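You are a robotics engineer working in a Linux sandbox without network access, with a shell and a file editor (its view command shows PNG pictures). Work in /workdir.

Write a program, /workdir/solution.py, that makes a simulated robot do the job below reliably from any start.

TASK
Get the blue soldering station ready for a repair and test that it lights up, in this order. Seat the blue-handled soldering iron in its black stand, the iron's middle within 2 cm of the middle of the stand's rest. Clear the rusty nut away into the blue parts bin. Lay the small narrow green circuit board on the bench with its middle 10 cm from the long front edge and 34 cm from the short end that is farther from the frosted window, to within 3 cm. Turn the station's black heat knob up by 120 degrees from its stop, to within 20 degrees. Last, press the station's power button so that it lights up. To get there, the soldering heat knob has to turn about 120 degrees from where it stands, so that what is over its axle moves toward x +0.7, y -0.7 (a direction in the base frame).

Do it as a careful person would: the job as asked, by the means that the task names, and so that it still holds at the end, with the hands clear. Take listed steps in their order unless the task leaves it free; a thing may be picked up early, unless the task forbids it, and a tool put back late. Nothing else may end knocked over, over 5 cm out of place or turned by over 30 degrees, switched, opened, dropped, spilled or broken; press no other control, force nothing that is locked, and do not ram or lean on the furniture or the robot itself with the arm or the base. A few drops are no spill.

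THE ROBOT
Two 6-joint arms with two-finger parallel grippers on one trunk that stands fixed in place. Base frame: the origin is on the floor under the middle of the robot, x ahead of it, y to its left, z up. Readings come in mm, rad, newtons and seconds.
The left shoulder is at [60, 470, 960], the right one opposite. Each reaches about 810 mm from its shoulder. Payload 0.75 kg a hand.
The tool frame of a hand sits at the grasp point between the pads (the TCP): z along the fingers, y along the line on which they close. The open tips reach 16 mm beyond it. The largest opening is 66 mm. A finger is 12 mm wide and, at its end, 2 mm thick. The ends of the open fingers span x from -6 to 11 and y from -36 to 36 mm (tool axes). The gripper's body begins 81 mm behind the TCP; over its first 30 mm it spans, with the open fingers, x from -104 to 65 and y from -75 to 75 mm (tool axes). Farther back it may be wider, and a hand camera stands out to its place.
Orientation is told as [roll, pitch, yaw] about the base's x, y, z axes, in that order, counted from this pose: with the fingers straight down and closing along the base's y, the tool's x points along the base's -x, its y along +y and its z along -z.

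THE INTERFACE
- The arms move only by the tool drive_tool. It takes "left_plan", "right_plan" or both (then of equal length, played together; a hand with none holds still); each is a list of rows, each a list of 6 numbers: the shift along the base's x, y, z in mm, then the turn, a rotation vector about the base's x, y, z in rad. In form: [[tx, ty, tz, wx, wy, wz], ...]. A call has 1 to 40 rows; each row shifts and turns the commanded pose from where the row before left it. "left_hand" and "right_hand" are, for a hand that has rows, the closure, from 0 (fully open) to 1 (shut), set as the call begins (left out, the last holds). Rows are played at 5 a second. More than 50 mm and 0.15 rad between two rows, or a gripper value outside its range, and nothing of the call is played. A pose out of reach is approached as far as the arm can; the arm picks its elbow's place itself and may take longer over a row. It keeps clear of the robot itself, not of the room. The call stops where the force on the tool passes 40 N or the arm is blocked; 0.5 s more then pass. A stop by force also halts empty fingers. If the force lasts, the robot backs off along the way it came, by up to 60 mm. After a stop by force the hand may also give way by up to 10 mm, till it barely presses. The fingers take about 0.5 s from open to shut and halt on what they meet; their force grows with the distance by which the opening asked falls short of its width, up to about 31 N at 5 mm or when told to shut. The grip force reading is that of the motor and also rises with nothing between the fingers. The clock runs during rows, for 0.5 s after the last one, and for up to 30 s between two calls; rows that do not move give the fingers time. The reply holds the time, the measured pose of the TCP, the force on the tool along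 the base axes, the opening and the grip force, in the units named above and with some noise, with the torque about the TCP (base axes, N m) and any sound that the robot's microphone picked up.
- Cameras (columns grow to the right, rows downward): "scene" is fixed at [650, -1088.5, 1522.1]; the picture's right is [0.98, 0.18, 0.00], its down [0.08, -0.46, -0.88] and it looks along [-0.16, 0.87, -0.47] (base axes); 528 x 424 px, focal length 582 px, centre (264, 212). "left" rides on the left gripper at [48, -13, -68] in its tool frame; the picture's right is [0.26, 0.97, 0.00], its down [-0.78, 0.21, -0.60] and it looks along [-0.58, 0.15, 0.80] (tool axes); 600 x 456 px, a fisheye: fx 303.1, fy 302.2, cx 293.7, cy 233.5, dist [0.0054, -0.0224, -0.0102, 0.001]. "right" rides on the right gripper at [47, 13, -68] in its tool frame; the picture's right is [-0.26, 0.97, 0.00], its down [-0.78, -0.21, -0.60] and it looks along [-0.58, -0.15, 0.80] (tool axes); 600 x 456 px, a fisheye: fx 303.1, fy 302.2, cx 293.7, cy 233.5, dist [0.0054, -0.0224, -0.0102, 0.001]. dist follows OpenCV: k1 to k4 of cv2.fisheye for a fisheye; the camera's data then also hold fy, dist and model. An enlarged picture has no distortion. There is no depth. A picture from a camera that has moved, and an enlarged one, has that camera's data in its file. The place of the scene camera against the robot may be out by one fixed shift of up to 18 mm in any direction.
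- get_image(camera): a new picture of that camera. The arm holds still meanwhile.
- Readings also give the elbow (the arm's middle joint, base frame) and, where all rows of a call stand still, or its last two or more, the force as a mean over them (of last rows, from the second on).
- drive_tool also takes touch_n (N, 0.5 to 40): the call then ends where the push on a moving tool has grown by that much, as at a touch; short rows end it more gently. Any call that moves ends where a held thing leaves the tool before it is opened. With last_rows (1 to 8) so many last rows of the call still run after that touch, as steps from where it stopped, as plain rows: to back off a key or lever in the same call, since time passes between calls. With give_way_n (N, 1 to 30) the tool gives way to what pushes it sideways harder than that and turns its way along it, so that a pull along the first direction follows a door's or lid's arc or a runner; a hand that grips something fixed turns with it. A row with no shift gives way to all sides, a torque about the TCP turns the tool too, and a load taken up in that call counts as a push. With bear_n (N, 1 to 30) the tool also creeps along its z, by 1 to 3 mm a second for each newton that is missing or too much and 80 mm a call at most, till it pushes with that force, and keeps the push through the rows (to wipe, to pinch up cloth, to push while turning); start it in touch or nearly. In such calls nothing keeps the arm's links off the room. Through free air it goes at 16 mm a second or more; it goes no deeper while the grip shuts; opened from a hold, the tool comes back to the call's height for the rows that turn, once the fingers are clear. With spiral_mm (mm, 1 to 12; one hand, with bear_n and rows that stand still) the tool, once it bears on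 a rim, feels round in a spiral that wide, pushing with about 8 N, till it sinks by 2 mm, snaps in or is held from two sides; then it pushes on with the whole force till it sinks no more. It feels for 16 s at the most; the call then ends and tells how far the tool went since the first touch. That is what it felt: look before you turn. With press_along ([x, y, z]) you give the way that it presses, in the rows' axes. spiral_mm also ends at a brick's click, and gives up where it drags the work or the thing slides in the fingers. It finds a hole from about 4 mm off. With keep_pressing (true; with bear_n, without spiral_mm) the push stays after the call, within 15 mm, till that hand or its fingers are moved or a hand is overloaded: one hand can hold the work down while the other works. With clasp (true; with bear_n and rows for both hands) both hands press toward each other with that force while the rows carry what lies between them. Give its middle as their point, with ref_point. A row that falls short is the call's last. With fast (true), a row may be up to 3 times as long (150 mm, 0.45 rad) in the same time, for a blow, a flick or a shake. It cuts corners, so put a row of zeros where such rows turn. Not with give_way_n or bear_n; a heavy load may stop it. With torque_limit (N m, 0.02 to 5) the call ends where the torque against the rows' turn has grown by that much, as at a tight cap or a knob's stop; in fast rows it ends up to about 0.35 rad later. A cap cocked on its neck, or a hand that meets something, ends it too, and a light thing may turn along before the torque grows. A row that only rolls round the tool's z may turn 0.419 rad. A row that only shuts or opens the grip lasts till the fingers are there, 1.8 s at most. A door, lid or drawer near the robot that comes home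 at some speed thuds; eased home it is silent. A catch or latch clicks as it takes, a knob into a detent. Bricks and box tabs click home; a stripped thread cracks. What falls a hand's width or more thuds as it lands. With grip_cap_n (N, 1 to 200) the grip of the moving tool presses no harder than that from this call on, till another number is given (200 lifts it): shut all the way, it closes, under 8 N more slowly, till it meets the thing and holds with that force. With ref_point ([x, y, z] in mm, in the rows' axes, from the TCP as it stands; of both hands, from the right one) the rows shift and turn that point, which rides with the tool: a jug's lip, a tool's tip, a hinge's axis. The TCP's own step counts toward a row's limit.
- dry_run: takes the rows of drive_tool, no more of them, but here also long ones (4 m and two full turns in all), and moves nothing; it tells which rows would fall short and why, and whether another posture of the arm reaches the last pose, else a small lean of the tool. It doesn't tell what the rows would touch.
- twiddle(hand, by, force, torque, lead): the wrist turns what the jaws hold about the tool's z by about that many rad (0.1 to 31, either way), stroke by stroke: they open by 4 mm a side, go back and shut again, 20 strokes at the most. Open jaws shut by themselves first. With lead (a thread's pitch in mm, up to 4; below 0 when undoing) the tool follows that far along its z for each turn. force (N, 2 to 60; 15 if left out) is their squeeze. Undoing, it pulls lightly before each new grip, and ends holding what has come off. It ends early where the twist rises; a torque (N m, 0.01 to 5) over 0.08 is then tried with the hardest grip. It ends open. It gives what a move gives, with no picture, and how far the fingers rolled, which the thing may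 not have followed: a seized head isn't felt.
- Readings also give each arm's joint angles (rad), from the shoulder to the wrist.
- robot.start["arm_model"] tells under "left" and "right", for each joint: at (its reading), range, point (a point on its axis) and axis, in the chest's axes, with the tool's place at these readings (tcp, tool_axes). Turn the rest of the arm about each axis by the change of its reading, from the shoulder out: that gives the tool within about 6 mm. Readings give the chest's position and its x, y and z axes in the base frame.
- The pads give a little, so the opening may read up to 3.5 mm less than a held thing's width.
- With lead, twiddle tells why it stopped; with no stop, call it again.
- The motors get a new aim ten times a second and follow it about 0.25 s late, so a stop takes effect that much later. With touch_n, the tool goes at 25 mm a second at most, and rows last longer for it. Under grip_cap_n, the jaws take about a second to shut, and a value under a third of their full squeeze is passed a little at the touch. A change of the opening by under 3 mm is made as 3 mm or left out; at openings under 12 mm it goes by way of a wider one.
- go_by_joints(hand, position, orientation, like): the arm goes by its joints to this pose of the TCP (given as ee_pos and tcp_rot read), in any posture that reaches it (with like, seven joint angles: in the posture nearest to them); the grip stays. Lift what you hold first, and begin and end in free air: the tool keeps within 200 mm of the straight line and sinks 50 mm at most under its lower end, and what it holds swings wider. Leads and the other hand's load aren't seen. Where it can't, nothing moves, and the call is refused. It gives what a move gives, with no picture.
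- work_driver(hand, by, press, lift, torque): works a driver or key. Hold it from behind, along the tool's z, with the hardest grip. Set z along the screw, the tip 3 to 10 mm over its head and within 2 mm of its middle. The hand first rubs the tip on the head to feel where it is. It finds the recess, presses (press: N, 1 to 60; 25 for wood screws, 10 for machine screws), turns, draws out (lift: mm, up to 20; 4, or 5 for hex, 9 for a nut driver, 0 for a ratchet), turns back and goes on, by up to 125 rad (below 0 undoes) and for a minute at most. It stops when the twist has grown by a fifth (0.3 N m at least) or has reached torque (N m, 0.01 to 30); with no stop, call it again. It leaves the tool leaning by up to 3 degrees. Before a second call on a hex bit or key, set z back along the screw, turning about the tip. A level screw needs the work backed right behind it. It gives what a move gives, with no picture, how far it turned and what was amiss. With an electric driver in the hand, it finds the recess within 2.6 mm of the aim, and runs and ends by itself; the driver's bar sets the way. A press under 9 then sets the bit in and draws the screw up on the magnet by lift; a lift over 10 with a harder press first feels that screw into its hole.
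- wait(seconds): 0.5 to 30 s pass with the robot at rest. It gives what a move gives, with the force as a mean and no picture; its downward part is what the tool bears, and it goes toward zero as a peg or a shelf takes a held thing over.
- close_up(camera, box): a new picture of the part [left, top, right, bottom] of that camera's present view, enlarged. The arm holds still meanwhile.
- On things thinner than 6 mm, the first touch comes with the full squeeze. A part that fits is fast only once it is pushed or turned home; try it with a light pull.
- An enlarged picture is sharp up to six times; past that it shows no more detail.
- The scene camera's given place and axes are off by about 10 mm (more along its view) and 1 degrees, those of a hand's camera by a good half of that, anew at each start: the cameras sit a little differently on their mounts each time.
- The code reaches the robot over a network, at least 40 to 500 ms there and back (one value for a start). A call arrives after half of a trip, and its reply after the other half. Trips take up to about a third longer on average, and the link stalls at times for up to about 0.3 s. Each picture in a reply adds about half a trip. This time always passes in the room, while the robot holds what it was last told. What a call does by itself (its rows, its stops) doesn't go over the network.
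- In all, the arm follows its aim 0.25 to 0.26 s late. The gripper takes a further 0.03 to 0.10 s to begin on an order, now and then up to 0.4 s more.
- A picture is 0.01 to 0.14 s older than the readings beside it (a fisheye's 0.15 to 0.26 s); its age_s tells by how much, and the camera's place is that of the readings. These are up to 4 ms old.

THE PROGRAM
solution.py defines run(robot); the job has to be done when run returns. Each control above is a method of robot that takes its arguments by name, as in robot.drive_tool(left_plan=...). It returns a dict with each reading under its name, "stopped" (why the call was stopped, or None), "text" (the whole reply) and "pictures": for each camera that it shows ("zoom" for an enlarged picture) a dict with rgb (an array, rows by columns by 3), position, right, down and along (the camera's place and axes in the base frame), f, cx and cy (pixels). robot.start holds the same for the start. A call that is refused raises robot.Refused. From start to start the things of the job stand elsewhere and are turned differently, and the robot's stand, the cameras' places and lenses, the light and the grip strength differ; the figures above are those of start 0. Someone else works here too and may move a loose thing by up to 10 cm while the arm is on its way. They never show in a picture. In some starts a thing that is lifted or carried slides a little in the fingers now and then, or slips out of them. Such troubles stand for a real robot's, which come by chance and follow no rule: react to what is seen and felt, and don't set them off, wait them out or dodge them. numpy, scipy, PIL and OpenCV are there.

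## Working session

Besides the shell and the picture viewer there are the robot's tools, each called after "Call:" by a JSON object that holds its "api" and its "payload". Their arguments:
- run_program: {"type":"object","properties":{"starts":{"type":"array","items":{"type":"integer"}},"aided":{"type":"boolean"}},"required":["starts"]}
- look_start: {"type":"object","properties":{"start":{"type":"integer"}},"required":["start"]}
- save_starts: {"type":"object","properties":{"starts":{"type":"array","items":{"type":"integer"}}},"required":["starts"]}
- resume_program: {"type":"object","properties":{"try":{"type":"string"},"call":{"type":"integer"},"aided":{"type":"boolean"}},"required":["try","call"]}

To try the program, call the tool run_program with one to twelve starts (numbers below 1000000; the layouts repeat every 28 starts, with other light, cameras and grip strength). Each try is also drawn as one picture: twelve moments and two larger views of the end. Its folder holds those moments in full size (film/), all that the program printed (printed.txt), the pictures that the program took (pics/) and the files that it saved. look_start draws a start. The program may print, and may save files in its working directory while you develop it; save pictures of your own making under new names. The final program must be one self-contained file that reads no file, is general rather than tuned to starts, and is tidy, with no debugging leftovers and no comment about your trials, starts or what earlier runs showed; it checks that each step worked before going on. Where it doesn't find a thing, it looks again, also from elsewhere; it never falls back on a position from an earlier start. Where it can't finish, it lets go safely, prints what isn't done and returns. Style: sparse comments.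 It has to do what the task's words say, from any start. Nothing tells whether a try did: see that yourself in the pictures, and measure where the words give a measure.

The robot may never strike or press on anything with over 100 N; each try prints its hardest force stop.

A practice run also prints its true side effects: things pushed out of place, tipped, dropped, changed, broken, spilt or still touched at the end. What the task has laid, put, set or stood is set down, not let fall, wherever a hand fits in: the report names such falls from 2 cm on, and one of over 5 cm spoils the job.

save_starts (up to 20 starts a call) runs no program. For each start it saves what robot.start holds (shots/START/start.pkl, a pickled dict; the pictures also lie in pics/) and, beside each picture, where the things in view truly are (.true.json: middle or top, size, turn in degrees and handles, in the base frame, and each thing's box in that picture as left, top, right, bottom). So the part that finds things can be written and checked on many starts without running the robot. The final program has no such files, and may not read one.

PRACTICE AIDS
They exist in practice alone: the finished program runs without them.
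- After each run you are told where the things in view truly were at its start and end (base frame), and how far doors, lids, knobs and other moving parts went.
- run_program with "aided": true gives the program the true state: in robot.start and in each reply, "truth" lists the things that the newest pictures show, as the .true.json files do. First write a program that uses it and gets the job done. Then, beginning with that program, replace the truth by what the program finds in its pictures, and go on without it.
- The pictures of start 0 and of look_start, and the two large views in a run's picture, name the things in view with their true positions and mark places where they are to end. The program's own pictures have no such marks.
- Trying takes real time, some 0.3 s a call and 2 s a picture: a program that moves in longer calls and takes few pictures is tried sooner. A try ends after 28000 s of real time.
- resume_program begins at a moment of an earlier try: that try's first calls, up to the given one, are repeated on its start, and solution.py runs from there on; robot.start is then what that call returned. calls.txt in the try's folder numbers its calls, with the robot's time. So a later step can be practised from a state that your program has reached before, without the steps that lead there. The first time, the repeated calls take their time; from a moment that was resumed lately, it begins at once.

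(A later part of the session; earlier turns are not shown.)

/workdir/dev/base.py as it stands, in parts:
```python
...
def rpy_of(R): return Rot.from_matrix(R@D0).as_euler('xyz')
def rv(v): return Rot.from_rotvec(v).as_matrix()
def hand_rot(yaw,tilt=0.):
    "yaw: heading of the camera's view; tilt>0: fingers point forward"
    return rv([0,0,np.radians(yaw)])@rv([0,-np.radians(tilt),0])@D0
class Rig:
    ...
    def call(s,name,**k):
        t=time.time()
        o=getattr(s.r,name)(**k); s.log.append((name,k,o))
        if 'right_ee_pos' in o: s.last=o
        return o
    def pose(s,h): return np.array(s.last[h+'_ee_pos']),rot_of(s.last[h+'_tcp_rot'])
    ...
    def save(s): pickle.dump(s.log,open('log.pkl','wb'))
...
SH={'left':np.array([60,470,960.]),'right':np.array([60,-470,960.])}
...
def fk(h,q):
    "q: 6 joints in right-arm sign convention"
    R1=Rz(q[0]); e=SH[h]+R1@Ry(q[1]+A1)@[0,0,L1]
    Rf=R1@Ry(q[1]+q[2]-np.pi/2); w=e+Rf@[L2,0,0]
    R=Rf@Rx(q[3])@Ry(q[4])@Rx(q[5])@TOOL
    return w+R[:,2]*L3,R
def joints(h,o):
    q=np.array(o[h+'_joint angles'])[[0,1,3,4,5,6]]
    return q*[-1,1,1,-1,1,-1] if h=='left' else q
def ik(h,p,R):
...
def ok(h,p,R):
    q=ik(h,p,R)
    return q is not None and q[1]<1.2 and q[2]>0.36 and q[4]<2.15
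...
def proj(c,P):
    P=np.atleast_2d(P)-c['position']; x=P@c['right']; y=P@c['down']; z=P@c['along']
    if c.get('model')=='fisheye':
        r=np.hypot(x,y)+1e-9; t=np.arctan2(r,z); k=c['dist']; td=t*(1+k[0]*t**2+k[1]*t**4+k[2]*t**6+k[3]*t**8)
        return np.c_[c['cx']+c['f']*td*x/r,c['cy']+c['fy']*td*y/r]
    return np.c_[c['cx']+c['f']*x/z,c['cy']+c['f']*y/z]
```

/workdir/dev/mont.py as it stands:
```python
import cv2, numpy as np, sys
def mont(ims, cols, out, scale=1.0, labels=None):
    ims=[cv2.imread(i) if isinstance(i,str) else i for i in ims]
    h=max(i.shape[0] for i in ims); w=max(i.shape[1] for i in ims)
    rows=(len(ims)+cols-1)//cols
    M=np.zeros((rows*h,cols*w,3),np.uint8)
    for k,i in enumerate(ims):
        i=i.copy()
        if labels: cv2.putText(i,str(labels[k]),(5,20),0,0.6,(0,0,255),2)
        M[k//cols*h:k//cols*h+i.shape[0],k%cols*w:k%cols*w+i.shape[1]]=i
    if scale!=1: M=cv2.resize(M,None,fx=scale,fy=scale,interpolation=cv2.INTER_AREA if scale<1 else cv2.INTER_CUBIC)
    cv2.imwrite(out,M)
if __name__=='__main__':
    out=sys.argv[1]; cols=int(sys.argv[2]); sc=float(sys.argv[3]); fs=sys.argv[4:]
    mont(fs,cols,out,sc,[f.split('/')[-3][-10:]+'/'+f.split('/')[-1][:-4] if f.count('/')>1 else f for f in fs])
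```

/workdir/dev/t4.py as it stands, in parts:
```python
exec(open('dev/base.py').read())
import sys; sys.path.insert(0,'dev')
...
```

```bash
cd /workdir; cat > dev/loc0.py <<'E'
exec(open('dev/base.py').read())
from scipy.optimize import least_squares
TOP=900.
GX,GY,GW,GH=120.,-620.,800,900
class View:
    def __init__(s,pic,hand,o):
        s.pic=pic; s.rgb=pic['rgb']; s.hand=hand
        s.p=np.array(pic['position'],float)
        R=np.c_[pic['right'],pic['down'],pic['along']]; u,_,vt=np.linalg.svd(R); s.R=u@vt
        s.p0,s.R0=s.p.copy(),s.R.copy(); s.o=o
        t=np.linspace(0,1.45,300); k=pic['dist']; s.tt=t; s.td=t*(1+k[0]*t**2+k[1]*t**4+k[2]*t**6+k[3]*t**8)
        im=cv2.GaussianBlur(s.rgb.astype(np.float32),(0,0),1.0)+2
        s.lg=np.log(im[...,1])
        r,g,b=im[...,0],im[...,1],im[...,2]
        w=(np.log(r/b)>0.15)&(r>g)&(np.log(r/g)<0.3)&(g>75)
        s.wood=cv2.erode(w.astype(np.uint8),np.ones((5,5),np.uint8))
    def px(s,X):
        c=(X-s.p)@s.R; x,y,z=c[...,0],c[...,1],c[...,2]
        r=np.hypot(x,y)+1e-9; td=np.interp(np.arctan2(r,z),s.tt,s.td,right=9)/r
        return np.stack([s.pic['cx']+s.pic['f']*td*x,s.pic['cy']+s.pic['fy']*td*y],-1)
    def ray(s,px):
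        x=(px[...,0]-s.pic['cx'])/s.pic['f']; y=(px[...,1]-s.pic['cy'])/s.pic['fy']; r=np.hypot(x,y)+1e-9
        t=np.interp(r,s.td,s.tt); return np.stack([np.sin(t)*x/r,np.sin(t)*y/r,np.cos(t)],-1)
    def grain(s):
        xx,yy=np.meshgrid(GX+np.arange(GW//4)*4+1.5,GY+np.arange(GH//4)*4+1.5)
        X=np.stack([xx,yy,np.full_like(xx,TOP)],-1)
        m=cv2.resize(s.px(X).astype(np.float32),(GW,GH))
        d2=((X-s.p)**2).sum(-1); gsd=cv2.resize((d2/(s.p[2]-TOP)/s.pic['f']).astype(np.float32),(GW,GH))
        I=cv2.remap(s.lg,m,None,cv2.INTER_LINEAR); M=(cv2.remap(s.wood,m,None,cv2.INTER_NEAREST)*(gsd<3)).astype(np.float32)
        bl=lambda a,sg: cv2.GaussianBlur(a,(0,0),sg)
        bp=(bl(I*M,1.0)/(bl(M,1.0)+1e-4)-bl(I*M,4)/(bl(M,4)+1e-4))*M
        return np.clip(bp,-0.05,0.05),M,gsd
def match(A,MA,B,MB,rad,half=20,stride=20):
    both=cv2.blur(MA*MB,(2*half+1,)*2); out=[]
    m=half+rad+1
    for y in range(m,GH-m,stride):
        for x in range(m,GW-m,stride):
            if both[y,x]<0.6: continue
            c=cv2.matchTemplate(B[y-m:y+m+1,x-m:x+m+1],A[y-half:y+half+1,x-half:x+half+1],cv2.TM_CCOEFF_NORMED)
            _,best,_,(i,j)=cv2.minMaxLoc(c[1:-1,1:-1]); n=c[j:j+3,i:i+3]
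            if best<0.4 or n.max()>best: continue
            g=np.array([n[1,2]-n[1,0],n[2,1]-n[0,1]])/2; xy=(n[2,2]+n[0,0]-n[0,2]-n[2,0])/4
            H=-np.array([[n[1,2]+n[1,0]-2*best,xy],[xy,n[2,1]+n[0,1]-2*best]])
            if np.linalg.det(H)<1e-5: continue
            d=np.clip(np.linalg.solve(H,g),-1,1)+[i-rad,j-rad]
            W=np.linalg.cholesky(H/(1.05-best)*6).T
            out.append([GX+x,GY+y,GX+x+d[0],GY+y+d[1],best,*W.ravel()])
    return np.array(out).reshape(-1,9)
def hit(p,R,d):
    w=d@R.T; return p[:2]+w[:,:2]*((TOP-p[2])/w[:,2])[:,None]
def adjust(views,rounds=((25,6.),(8,2.),(4,1.))):
    for rad,sc in rounds:
        G=[v.grain() for v in views]; pairs=[]
        for a in range(len(views)):
            for b in range(a):
                m=match(G[a][0],G[a][1],G[b][0],G[b][1],rad)
                if len(m)<6: continue
                da=(np.c_[m[:,:2],np.full(len(m),TOP)]-views[a].p)@views[a].R; db=(np.c_[m[:,2:4],np.full(len(m),TOP)]-views[b].p)@views[b].R
                pairs.append((a,b,da,db,m[:,5:].reshape(-1,2,2),views[a].p[2]+views[b].p[2]-2*TOP))
        x=np.concatenate([np.r_[v.p-v.p0,Rot.from_matrix(v.R@v.R0.T).as_rotvec()*100] for v in views])
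        def poses(x): return [(v.p0+x[6*i:6*i+3],rv(x[6*i+3:6*i+6]/100)@v.R0) for i,v in enumerate(views)]
        def res(x):
            P=poses(x)
            return np.concatenate([np.einsum('nij,nj->ni',W,hit(*P[a],da)-hit(*P[b],db))*h/(P[a][0][2]+P[b][0][2]-2*TOP) for a,b,da,db,W,h in pairs])
        pw=np.tile([1/4,1/4,1/4,1/5,1/5,1/5],len(views))
        for it in range(8):
            r=res(x); J=np.stack([(res(x+e*1e-3)-r).ravel()/1e-3 for e in np.eye(len(x))],1)
            w=np.repeat(1/(1+(r**2).sum(1)/sc**2),2)
            x=x-np.linalg.solve(J.T@(J*w[:,None])+np.diag(pw**2),J.T@(w*r.ravel())+pw**2*x)
        for v,(p,R) in zip(views,poses(x)): v.p,v.R=p,R
        e=np.linalg.norm(res(x),axis=1); print('rad',rad,'n',len(e),'med',np.median(e),'inl',(e<1.5).mean(),[sum(len(q[2]) for q in pairs if i in q[:2]) for i in range(len(views))])
    return G
E
cat > dev/t5.py <<'E'
exec(open('dev/loc0.py').read())
L=pickle.load(open('runs/006_start0/log.pkl','rb'))
views=[]
for n,k,o in L:
    if 'right_ee_pos' in o: last=o
    if 'right' in o.get('pictures',{}): views.append(View(o['pictures']['right'],'right',last))
views=[views[i] for i in (0,1,6,7,8,9,10,11,12,13,14,15,16)]
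t=time.time(); G=adjust(views); print(time.time()-t)
for v in views:
    print(np.array(v.o['right_ee_pos']),'dp',v.p-v.p0,'rot',np.degrees(Rot.from_matrix(v.R@v.R0.T).as_rotvec()),'incam',np.degrees(Rot.from_matrix(v.R0.T@v.R).as_rotvec()))
import sys; sys.path.insert(0,'dev')
from mont import mont
mont([np.dstack([np.clip(128+G[i][0][150:750,100:700]*2500,0,255).astype(np.uint8)]*3) for i in (1,4,6,8,9,12)],3,'dev/a.png')
pickle.dump([(v.p,v.R) for v in views],open('dev/p006.pkl','wb'))
E
python3 dev/t5.py
```

```text
rad 25 n 5679 med 0.6678182174232876 inl 0.7904560662088396 [888, 1200, 1218, 1104, 1067, 1097, 894, 945, 759, 675, 367, 724, 420]
rad 8 n 5570 med 0.5405130017954038 inl 0.826032315978456 [868, 1144, 1205, 1105, 1039, 1110, 928, 915, 711, 665, 347, 713, 390]
rad 4 n 5511 med 0.5088175137371275 inl 0.8390491743785157 [850, 1129, 1175, 1063, 1028, 1076, 919, 914, 757, 659, 344, 727, 381]
11.022854804992676
[ 296.2 -194.3 1212.2] dp [ 0.13  0.77 -1.21] rot [-1.7  -0.28  0.97] incam [-0.71 -0.7  -1.71]
[ 346.1 -200.4 1175.9] dp [-0.96  1.19  0.78] rot [-1.13  0.21  0.96] incam [ 0.76 -0.13 -1.29]
[ 399.  -248.2 1168.9] dp [0.16 0.69 1.67] rot [-0.81  0.52  0.99] incam [ 0.86  0.22 -1.05]
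[ 354.6 -249.6 1092.9] dp [-0.53  0.36  0.9 ] rot [-0.94  0.53  0.93] incam [ 0.87 -0.15 -1.12]
[ 396.2 -155.8 1085.4] dp [-0.63  0.1  -0.31] rot [-1.18  0.19  1.04] incam [ 0.75 -0.1  -1.39]
[ 516.5 -271.  1022.1] dp [ 1.08 -0.09  1.07] rot [-0.6   0.78  1.09] incam [ 0.98  0.55 -0.95]
[ 531.  -249.9  965.4] dp [ 1.08 -0.72  0.52] rot [-0.65  0.71  1.12] incam [ 0.95  0.51 -1.01]
[ 479.4 -128.  1021.5] dp [-0.25 -0.1  -0.29] rot [-1.01  0.41  1.02] incam [ 0.85  0.07 -1.22]
[ 511.6 -108.8  969.3] dp [-0.86 -0.36 -0.63] rot [-0.88  0.64  1.17] incam [ 1.15  0.82 -0.74]
[ 600.4 -181.   996.4] dp [ 1.07  0.   -0.8 ] rot [-0.77  0.46  1.34] incam [ 0.94  0.96 -0.89]
[ 657.8 -156.6  997.3] dp [ 0.82  0.8  -0.76] rot [-0.78  0.3   1.57] incam [ 0.99  1.38 -0.52]
[ 402.7  -21.2 1019.7] dp [-0.81 -0.65 -1.97] rot [-1.39 -0.17  1.08] incam [ 0.6  -0.06 -1.66]
[401.4 -17.8 953.8] dp [-0.31 -1.99 -2.92] rot [-1.28 -0.28  1.15] incam [ 0.46 -0.03 -1.68]
```

View /workdir/dev/a.png

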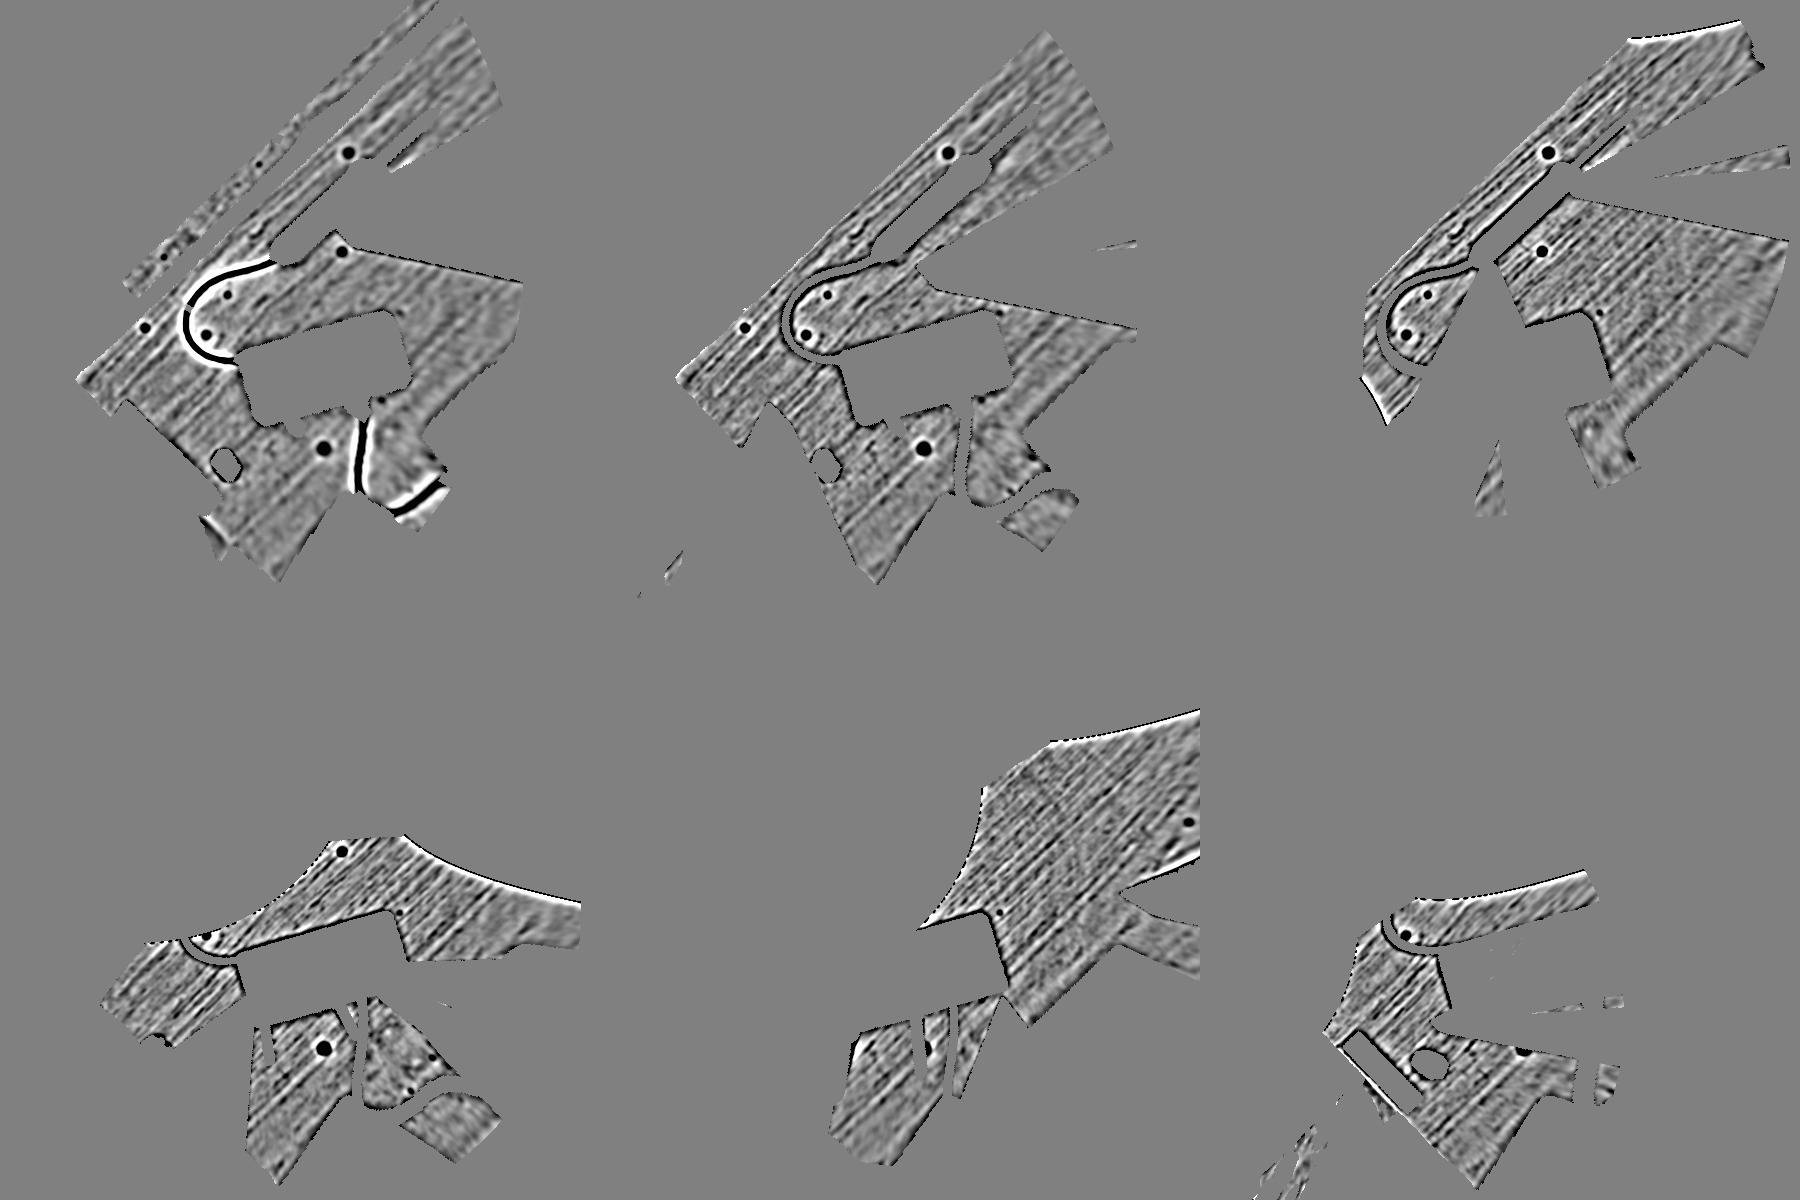

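```bash
cd /workdir; cat > dev/truth.py <<'E'
import json, numpy as np
U=np.array([1,-1,0])/2**.5; V=np.array([1,1,0])/2**.5
def things(i):
    T={}
    for j in (i%28+28,i%28):
        for c in ['scene','right','left']:
            try:
                for t in json.load(open(f'/workdir/shots/{j}/pics/000_{c}.true.json'))['things']: T[t['name']]=t
            except FileNotFoundError: pass
    return T
def corner(T):
    C=np.array(T['soldering heat knob']['centre'])-306*U-272*V; C[2]=900; return C
E
python3 - <<'E'
import sys; sys.path.insert(0,'dev')
from truth import *
names=set()
for i in range(28):
    T=things(i); C=corner(T); names|=set(T)
    f=lambda p:'(%d,%d)'%((np.array(p)-C)@U,(np.array(p)-C)@V)
    r=lambda p,s=-470:int(np.hypot(p[0]-60,p[1]-s))
    st=T['iron stand']; ir=T['soldering iron']['centre']
    print(i,'iron',f(ir),r(ir),'rest',f(st['top']),r(st['top']),'dir',int((st['yaw']+135+180)%360-180),'nut',f(T['rusty nut']['centre']),r(T['rusty nut']['centre'],470),'pcb',f(T['green circuit board']['centre']),r(T['green circuit board']['centre']),'bin',f(T['salvage bin']['centre']),r(T['salvage bin']['centre'],470),int(T['salvage bin']['yaw']+45),'knob',r(T['soldering heat knob']['centre']),T['soldering heat knob']['now'],'lead top',T['soldering iron lead']['top_z'])
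print(names)
E
```

```text
0 iron (332,49) 540 rest (161,144) 587 dir 28 nut (53,160) 617 pcb (16,135) 582 bin (70,397) 653 168 knob 740 0.0 lead top 919.0
1 iron (403,79) 576 rest (168,31) 472 dir 127 nut (30,174) 542 pcb (16,66) 526 bin (78,383) 609 173 knob 728 0.0 lead top 925.0
2 iron (325,236) 712 rest (128,42) 483 dir 91 nut (80,193) 640 pcb (64,28) 470 bin (74,351) 646 2 knob 740 0.0 lead top 944.0
3 iron (399,37) 449 rest (187,42) 383 dir 162 nut (30,153) 567 pcb (51,34) 388 bin (83,402) 599 4 knob 630 0.0 lead top 915.0
4 iron (431,124) 584 rest (223,72) 467 dir 104 nut (88,151) 610 pcb (85,74) 469 bin (100,380) 619 180 knob 678 0.0 lead top 951.0
5 iron (330,103) 524 rest (136,100) 491 dir 80 nut (78,236) 588 pcb (69,59) 457 bin (100,379) 619 180 knob 679 0.0 lead top 918.0
6 iron (378,238) 667 rest (129,43) 434 dir 89 nut (34,146) 559 pcb (100,204) 596 bin (100,380) 619 180 knob 678 0.0 lead top 927.0
7 iron (336,86) 463 rest (148,35) 375 dir -171 nut (69,175) 598 pcb (11,116) 478 bin (99,379) 612 180 knob 630 0.0 lead top 928.0Traceback (most recent call last):
  File "<stdin>", line 9, in <module>
KeyError: 'soldering iron lead'
```

```bash
cd /workdir; python3 - <<'E'
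import sys; sys.path.insert(0,'dev')
from truth import *
names=set()
for i in range(8,28):
    T=things(i); C=corner(T); names|=set(T)
    f=lambda p:'(%d,%d)'%((np.array(p)-C)@U,(np.array(p)-C)@V)
    r=lambda p,s=-470:int(np.hypot(p[0]-60,p[1]-s))
    st=T['iron stand']; ir=T['soldering iron']['centre']
    print(i,'iron',f(ir),r(ir),'rest',f(st['top']),r(st['top']),'dir',int((st['yaw']+135+180)%360-180),'nut',f(T['rusty nut']['centre']),r(T['rusty nut']['centre'],470),'pcb',f(T['green circuit board']['centre']),r(T['green circuit board']['centre']),'bin',f(T['salvage bin']['centre']),r(T['salvage bin']['centre'],470),int(T['salvage bin']['yaw']+45),'knob',r(T['soldering heat knob']['centre']),T['soldering heat knob']['now'],'lead top',T.get('soldering iron lead',{}).get('top_z'))
print(names)
E
```

```text
8 iron (406,17) 566 rest (149,93) 583 dir -72 nut (18,225) 531 pcb (38,109) 610 bin (71,379) 616 179 knob 777 0.0 lead top None
9 iron (424,197) 646 rest (193,35) 427 dir 106 nut (101,132) 627 pcb (25,94) 502 bin (100,379) 619 180 knob 679 0.0 lead top None
10 iron (303,255) 663 rest (171,143) 534 dir -103 nut (48,164) 568 pcb (12,141) 550 bin (66,391) 587 -6 knob 679 -0.0 lead top 1045.0
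11 iron (322,139) 604 rest (161,185) 625 dir -93 nut (30,152) 545 pcb (76,42) 489 bin (74,391) 608 181 knob 728 0.0 lead top None
12 iron (437,27) 574 rest (213,114) 565 dir 96 nut (43,132) 610 pcb (28,61) 508 bin (64,373) 641 187 knob 740 0.0 lead top None
13 iron (415,40) 547 rest (194,160) 602 dir 146 nut (9,42) 550 pcb (56,148) 597 bin (100,378) 629 180 knob 728 0.0 lead top None
14 iron (452,23) 509 rest (170,98) 488 dir 75 nut (91,147) 614 pcb (21,121) 528 bin (71,370) 589 8 knob 678 0.0 lead top 915.0
15 iron (362,34) 454 rest (143,103) 445 dir 3 nut (90,168) 668 pcb (53,134) 477 bin (100,379) 662 180 knob 644 0.0 lead top 915.0
16 iron (397,32) 486 rest (162,83) 473 dir -86 nut (146,180) 663 pcb (91,130) 524 bin (100,380) 619 180 knob 678 0.0 lead top 916.0
17 iron (342,19) 430 rest (182,189) 536 dir -123 nut (27,228) 594 pcb (62,95) 437 bin (100,379) 662 180 knob 644 0.0 lead top 915.0
18 iron (395,91) 629 rest (115,113) 605 dir 93 nut (12,180) 522 pcb (23,48) 554 bin (99,379) 643 180 knob 777 0.0 lead top None
19 iron (400,43) 542 rest (138,179) 620 dir 29 nut (23,154) 537 pcb (45,48) 501 bin (71,406) 609 180 knob 728 0.0 lead top 915.0
20 iron (342,57) 485 rest (124,194) 585 dir -90 nut (52,234) 563 pcb (23,59) 467 bin (100,380) 619 180 knob 678 0.0 lead top 928.0
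21 iron (434,225) 675 rest (187,171) 562 dir -113 nut (50,165) 571 pcb (79,61) 458 bin (100,380) 619 180 knob 678 0.0 lead top 934.0
22 iron (380,105) 523 rest (172,121) 466 dir -131 nut (46,160) 627 pcb (45,40) 385 bin (71,367) 632 188 knob 644 0.0 lead top 1038.0
23 iron (390,79) 481 rest (193,70) 412 dir -165 nut (100,157) 633 pcb (136,184) 524 bin (57,371) 569 181 knob 630 0.0 lead top 918.0
24 iron (316,152) 566 rest (135,22) 413 dir 9 nut (100,177) 617 pcb (20,62) 472 bin (100,379) 619 180 knob 679 0.0 lead top None
25 iron (399,24) 481 rest (171,76) 466 dir 84 nut (66,208) 580 pcb (9,168) 577 bin (75,402) 599 175 knob 678 0.0 lead top 915.0
26 iron (334,103) 544 rest (164,99) 493 dir 90 nut (81,194) 646 pcb (83,110) 501 bin (82,355) 647 4 knob 692 0.0 lead top 1033.0
27 iron (409,78) 517 rest (124,104) 445 dir -72 nut (94,235) 660 pcb (35,83) 429 bin (100,379) 662 180 knob 644 0.0 lead top 929.0
{'test bench top', 'soldering iron stand', 'salvage bin', 'soldering iron', 'soldering station power button', 'iron stand', 'soldering heat knob', 'rusty nut', 'soldering iron lead', 'green circuit board'}
```

```bash
cd /workdir; cat > dev/ex4.py <<'E'
U=np.array([1,-1,0])/2**.5; V=np.array([1,1,0])/2**.5
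def run(robot):
    g=Rig(robot)
    T={t['name']:t for t in robot.start['truth']}
    C=np.array(T['soldering heat knob']['centre'])-306*U-272*V; C[2]=0
    cmd={}; lagdata=[]
    def goj(h,p,R):
        g.call('go_by_joints',hand=h,position=list(map(float,p)),orientation=list(map(float,rpy_of(R)))); cmd[h]=(np.array(p,float),R)
        g.call('wait',seconds=0.5)
        print('goj',g.pose(h)[0]-p,(joints(h,g.last)-ik(h,p,R))*1000,g.last['t'],g.last['stopped'])
    def go(h,p,R,step=30):
        pp,RR=cmd[h]; q0=ik(h,pp,RR); q1=ik(h,p,R); qm=joints(h,g.last)
        n=int(max(1,np.ceil(1.3*np.linalg.norm(np.array(p)-pp)/step),np.ceil(1.4*np.linalg.norm(Rot.from_matrix(R@RR.T).as_rotvec())/0.1),np.ceil(np.abs(q1-q0).max()/0.12)))
        rows=[]
        for i in range(1,n+1):
            t=i/n; t=0.5*t+0.5*t*t*(3-2*t)
            p2,R2=fk(h,q0+(q1-q0)*t)
            rows.append([float(x) for x in np.r_[p2-pp,Rot.from_matrix(R2@RR.T).as_rotvec()]]); pp,RR=p2,R2
        o=g.call('drive_tool',**{h+'_plan':rows+[[0.]*6]})
        cmd[h]=(pp,RR)
        if o['stopped'] or 'out of reach' in o['text']:
            print('STOP',q1,[l for l in o['text'].split('\n') if 'reach' in l or 'stopped' in l]); goj(h,p,R); return
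        lagdata.append((h,q1,joints(h,o),qm,q0,o[h+'_force']))
    def feas(h,p,yaw):
        for t in range(-10,70,3):
            if ok(h,p,hand_rot(yaw,t)) and ik(h,p,hand_rot(yaw,t))[2]>0.55: return p,hand_rot(yaw,t)
    def shot(h): g.call('get_image',camera=h)
    goj('right',[350,-200,1170],hand_rot(45,0)); shot('right')
    for u,v,z,yaw in [(330,40,1090,45),(250,130,1070,45),(130,40,1090,45),(50,90,1070,60)]:
        go('right',*feas('right',C+u*U+v*V+[0,0,z],yaw)); shot('right')
    g.call('drive_tool',right_plan=[[0]*6]*3,right_hand=1.); shot('right')
    g.call('drive_tool',right_plan=[[0]*6]*3,right_hand=0.)
    go('right',[400,-500,1120],hand_rot(0,0))
    goj('left',[350,250,1170],hand_rot(-45,0)); shot('left')
    for u,v,z,yaw in [(-30,230,1100,-45),(0,120,1070,-30),(40,330,1130,-45)]:
        go('left',*feas('left',C+u*U+v*V+[0,0,z],yaw)); shot('left')
    rng=np.random.default_rng(int(C[0]+robot.start['pictures']['scene']['position'][0]+1000))
    go('right',[450,-650,1100],hand_rot(-25,0))
    for k in range(5):
        while True:
            r=rng.uniform(400,740); t=rng.uniform(0,55); p=SH['right']*[1,1,0]+[r*np.cos(-0.5),r*np.sin(-0.5),rng.uniform(930,1020)]; R=hand_rot(-28+rng.uniform(-40,40),t)
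            if ok('right',p,R) and ik('right',p,R)[2]>0.45 and ik('right',p,R)[4]>0.5: break
        go('right',p,R)
        for j in range(4):
            q=ik('right',*cmd['right'])+rng.choice([-1,1],6)*rng.uniform(0.04,0.09,6)
            if ok('right',*fk('right',q)) and fk('right',q)[0][2]>880: go('right',*fk('right',q),step=15)
    pickle.dump(lagdata,open('lag.pkl','wb'))
    g.save()
E
cat dev/base.py dev/ex4.py > solution.py
```

```text
(no output)
```

Call:
{"api": "run_program", "payload": {"starts": [2,8], "aided": true}}

```text
start 2: the program ran to its end; ended at 87 s after 49 calls; force stops 0; side effects: none; picture: runs/008_start2/film.png
truly, at the start (base frame, mm): soldering iron middle [695.0, -147.0, 911.0], turned -45.0 degrees; iron stand top [418.0, -145.0, 931.0], turned -44.0 degrees; rusty nut middle [491.0, -4.0, 906.0], turned -72.0 degrees; salvage bin middle [598.0, 112.0, 962.0], turned -43.0 degrees; green circuit board middle [363.0, -110.0, 903.0], turned 45.0 degrees; soldering heat knob middle [706.0, -108.0, 926.0], turned to 0.0 degrees (shut 0.0, open 240.0); soldering station power button middle [668.0, -62.0, 926.0], slid to -0.0 (shut 0.0, open 2.0); soldering iron stand middle [439.0, -124.0, 924.0], turned -44.0 degrees
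truly, at the end (base frame, mm): soldering iron middle [695.0, -147.0, 911.0], turned -45.0 degrees; iron stand top [418.0, -145.0, 931.0], turned -44.0 degrees; rusty nut middle [491.0, -4.0, 906.0], turned -72.0 degrees; salvage bin middle [598.0, 112.0, 962.0], turned -43.0 degrees; green circuit board middle [363.0, -110.0, 903.0], turned 45.0 degrees; test bench top top [1054.0, -389.0, 900.0], turned -45.0 degrees; soldering heat knob middle [706.0, -108.0, 926.0], turned to 0.0 degrees (shut 0.0, open 240.0); soldering station power button middle [668.0, -62.0, 926.0], slid to -0.0 (shut 0.0, open 2.0); soldering station middle [746.0, -32.0, 947.0], turned -45.0 degrees; soldering iron lead middle [613.0, -94.0, 913.0]; soldering station plug middle [803.0, 209.0, 940.0], turned 45.0 degrees; soldering iron stand middle [439.0, -124.0, 924.0], turned -44.0 degrees
truly, parts that move: soldering heat knob turns from 0 (shut) to 240 (open) degrees: 0 at the start, 0 to 0 on the way, 0 at the end; soldering station power button slides from 0 (shut) to 2 (open) mm: -0 at the start, -0 to -0 on the way, -0 at the end; left test bench drawer slides from 0 (shut) to 415 (open) mm: 0 at the start, 0 to 0 on the way, 0 at the end
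goj [-1.1  0.7 -1.7] [ 2.3   7.31 -2.43  0.    8.52  4.7 ] 2.9 None
goj [ 0.9  0.7 -4.1] [ 3.    5.92  7.74 -0.   -0.25 -3.4 ] 24.8 None

start 8: the program ran to its end; ended at 99 s after 49 calls; force stops 0; side effects: none; picture: runs/008_start8/film.png
truly, at the start (base frame, mm): soldering iron middle [597.0, -289.0, 911.0], turned -45.0 degrees; iron stand top [469.0, -54.0, 931.0], turned 153.0 degrees; rusty nut middle [470.0, 132.0, 906.0], turned -177.0 degrees; salvage bin middle [616.0, 204.0, 962.0], turned 134.0 degrees; green circuit board middle [402.0, 36.0, 903.0], turned 45.0 degrees; test bench top top [1054.0, -318.0, 900.0], turned -45.0 degrees; soldering heat knob middle [706.0, -38.0, 926.0], turned to 0.0 degrees (shut 0.0, open 240.0); soldering station power button middle [668.0, 9.0, 926.0], slid to -0.0 (shut 0.0, open 2.0)
truly, at the end (base frame, mm): soldering iron middle [597.0, -289.0, 911.0], turned -45.0 degrees; iron stand top [469.0, -54.0, 931.0], turned 153.0 degrees; rusty nut middle [470.0, 132.0, 906.0], turned -177.0 degrees; salvage bin middle [616.0, 204.0, 962.0], turned 134.0 degrees; green circuit board middle [402.0, 36.0, 903.0], turned 45.0 degrees; test bench top top [1054.0, -318.0, 900.0], turned -45.0 degrees; soldering heat knob middle [706.0, -38.0, 926.0], turned to 0.0 degrees (shut 0.0, open 240.0); soldering station power button middle [668.0, 9.0, 926.0], slid to -0.0 (shut 0.0, open 2.0); soldering station middle [746.0, 39.0, 947.0], turned -45.0 degrees; soldering station plug middle [803.0, 279.0, 940.0], turned 45.0 degrees; soldering station cord middle [822.0, 190.0, 916.0]; soldering iron stand middle [455.0, -81.0, 924.0], turned 153.0 degrees; soldering iron lead middle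 [550.0, -103.0, 908.0]; television main board middle [887.0, -371.0, 930.0], turned -45.0 degrees
truly, parts that move: soldering heat knob turns from 0 (shut) to 240 (open) degrees: 0 at the start, 0 to 0 on the way, 0 at the end; soldering station power button slides from 0 (shut) to 2 (open) mm: -0 at the start, -0 to -0 on the way, -0 at the end; left test bench drawer slides from 0 (shut) to 415 (open) mm: 0 at the start, 0 to 0 on the way, 0 at the end
goj [ 1.  -0.5 -4. ] [-2.7   5.31  7.57  0.   -0.48  0.7 ] 3.1 None
goj [ 0.4  1.3 -4.4] [ 3.    2.92 10.74 -0.   -1.25  1.6 ] 27.6 None
```

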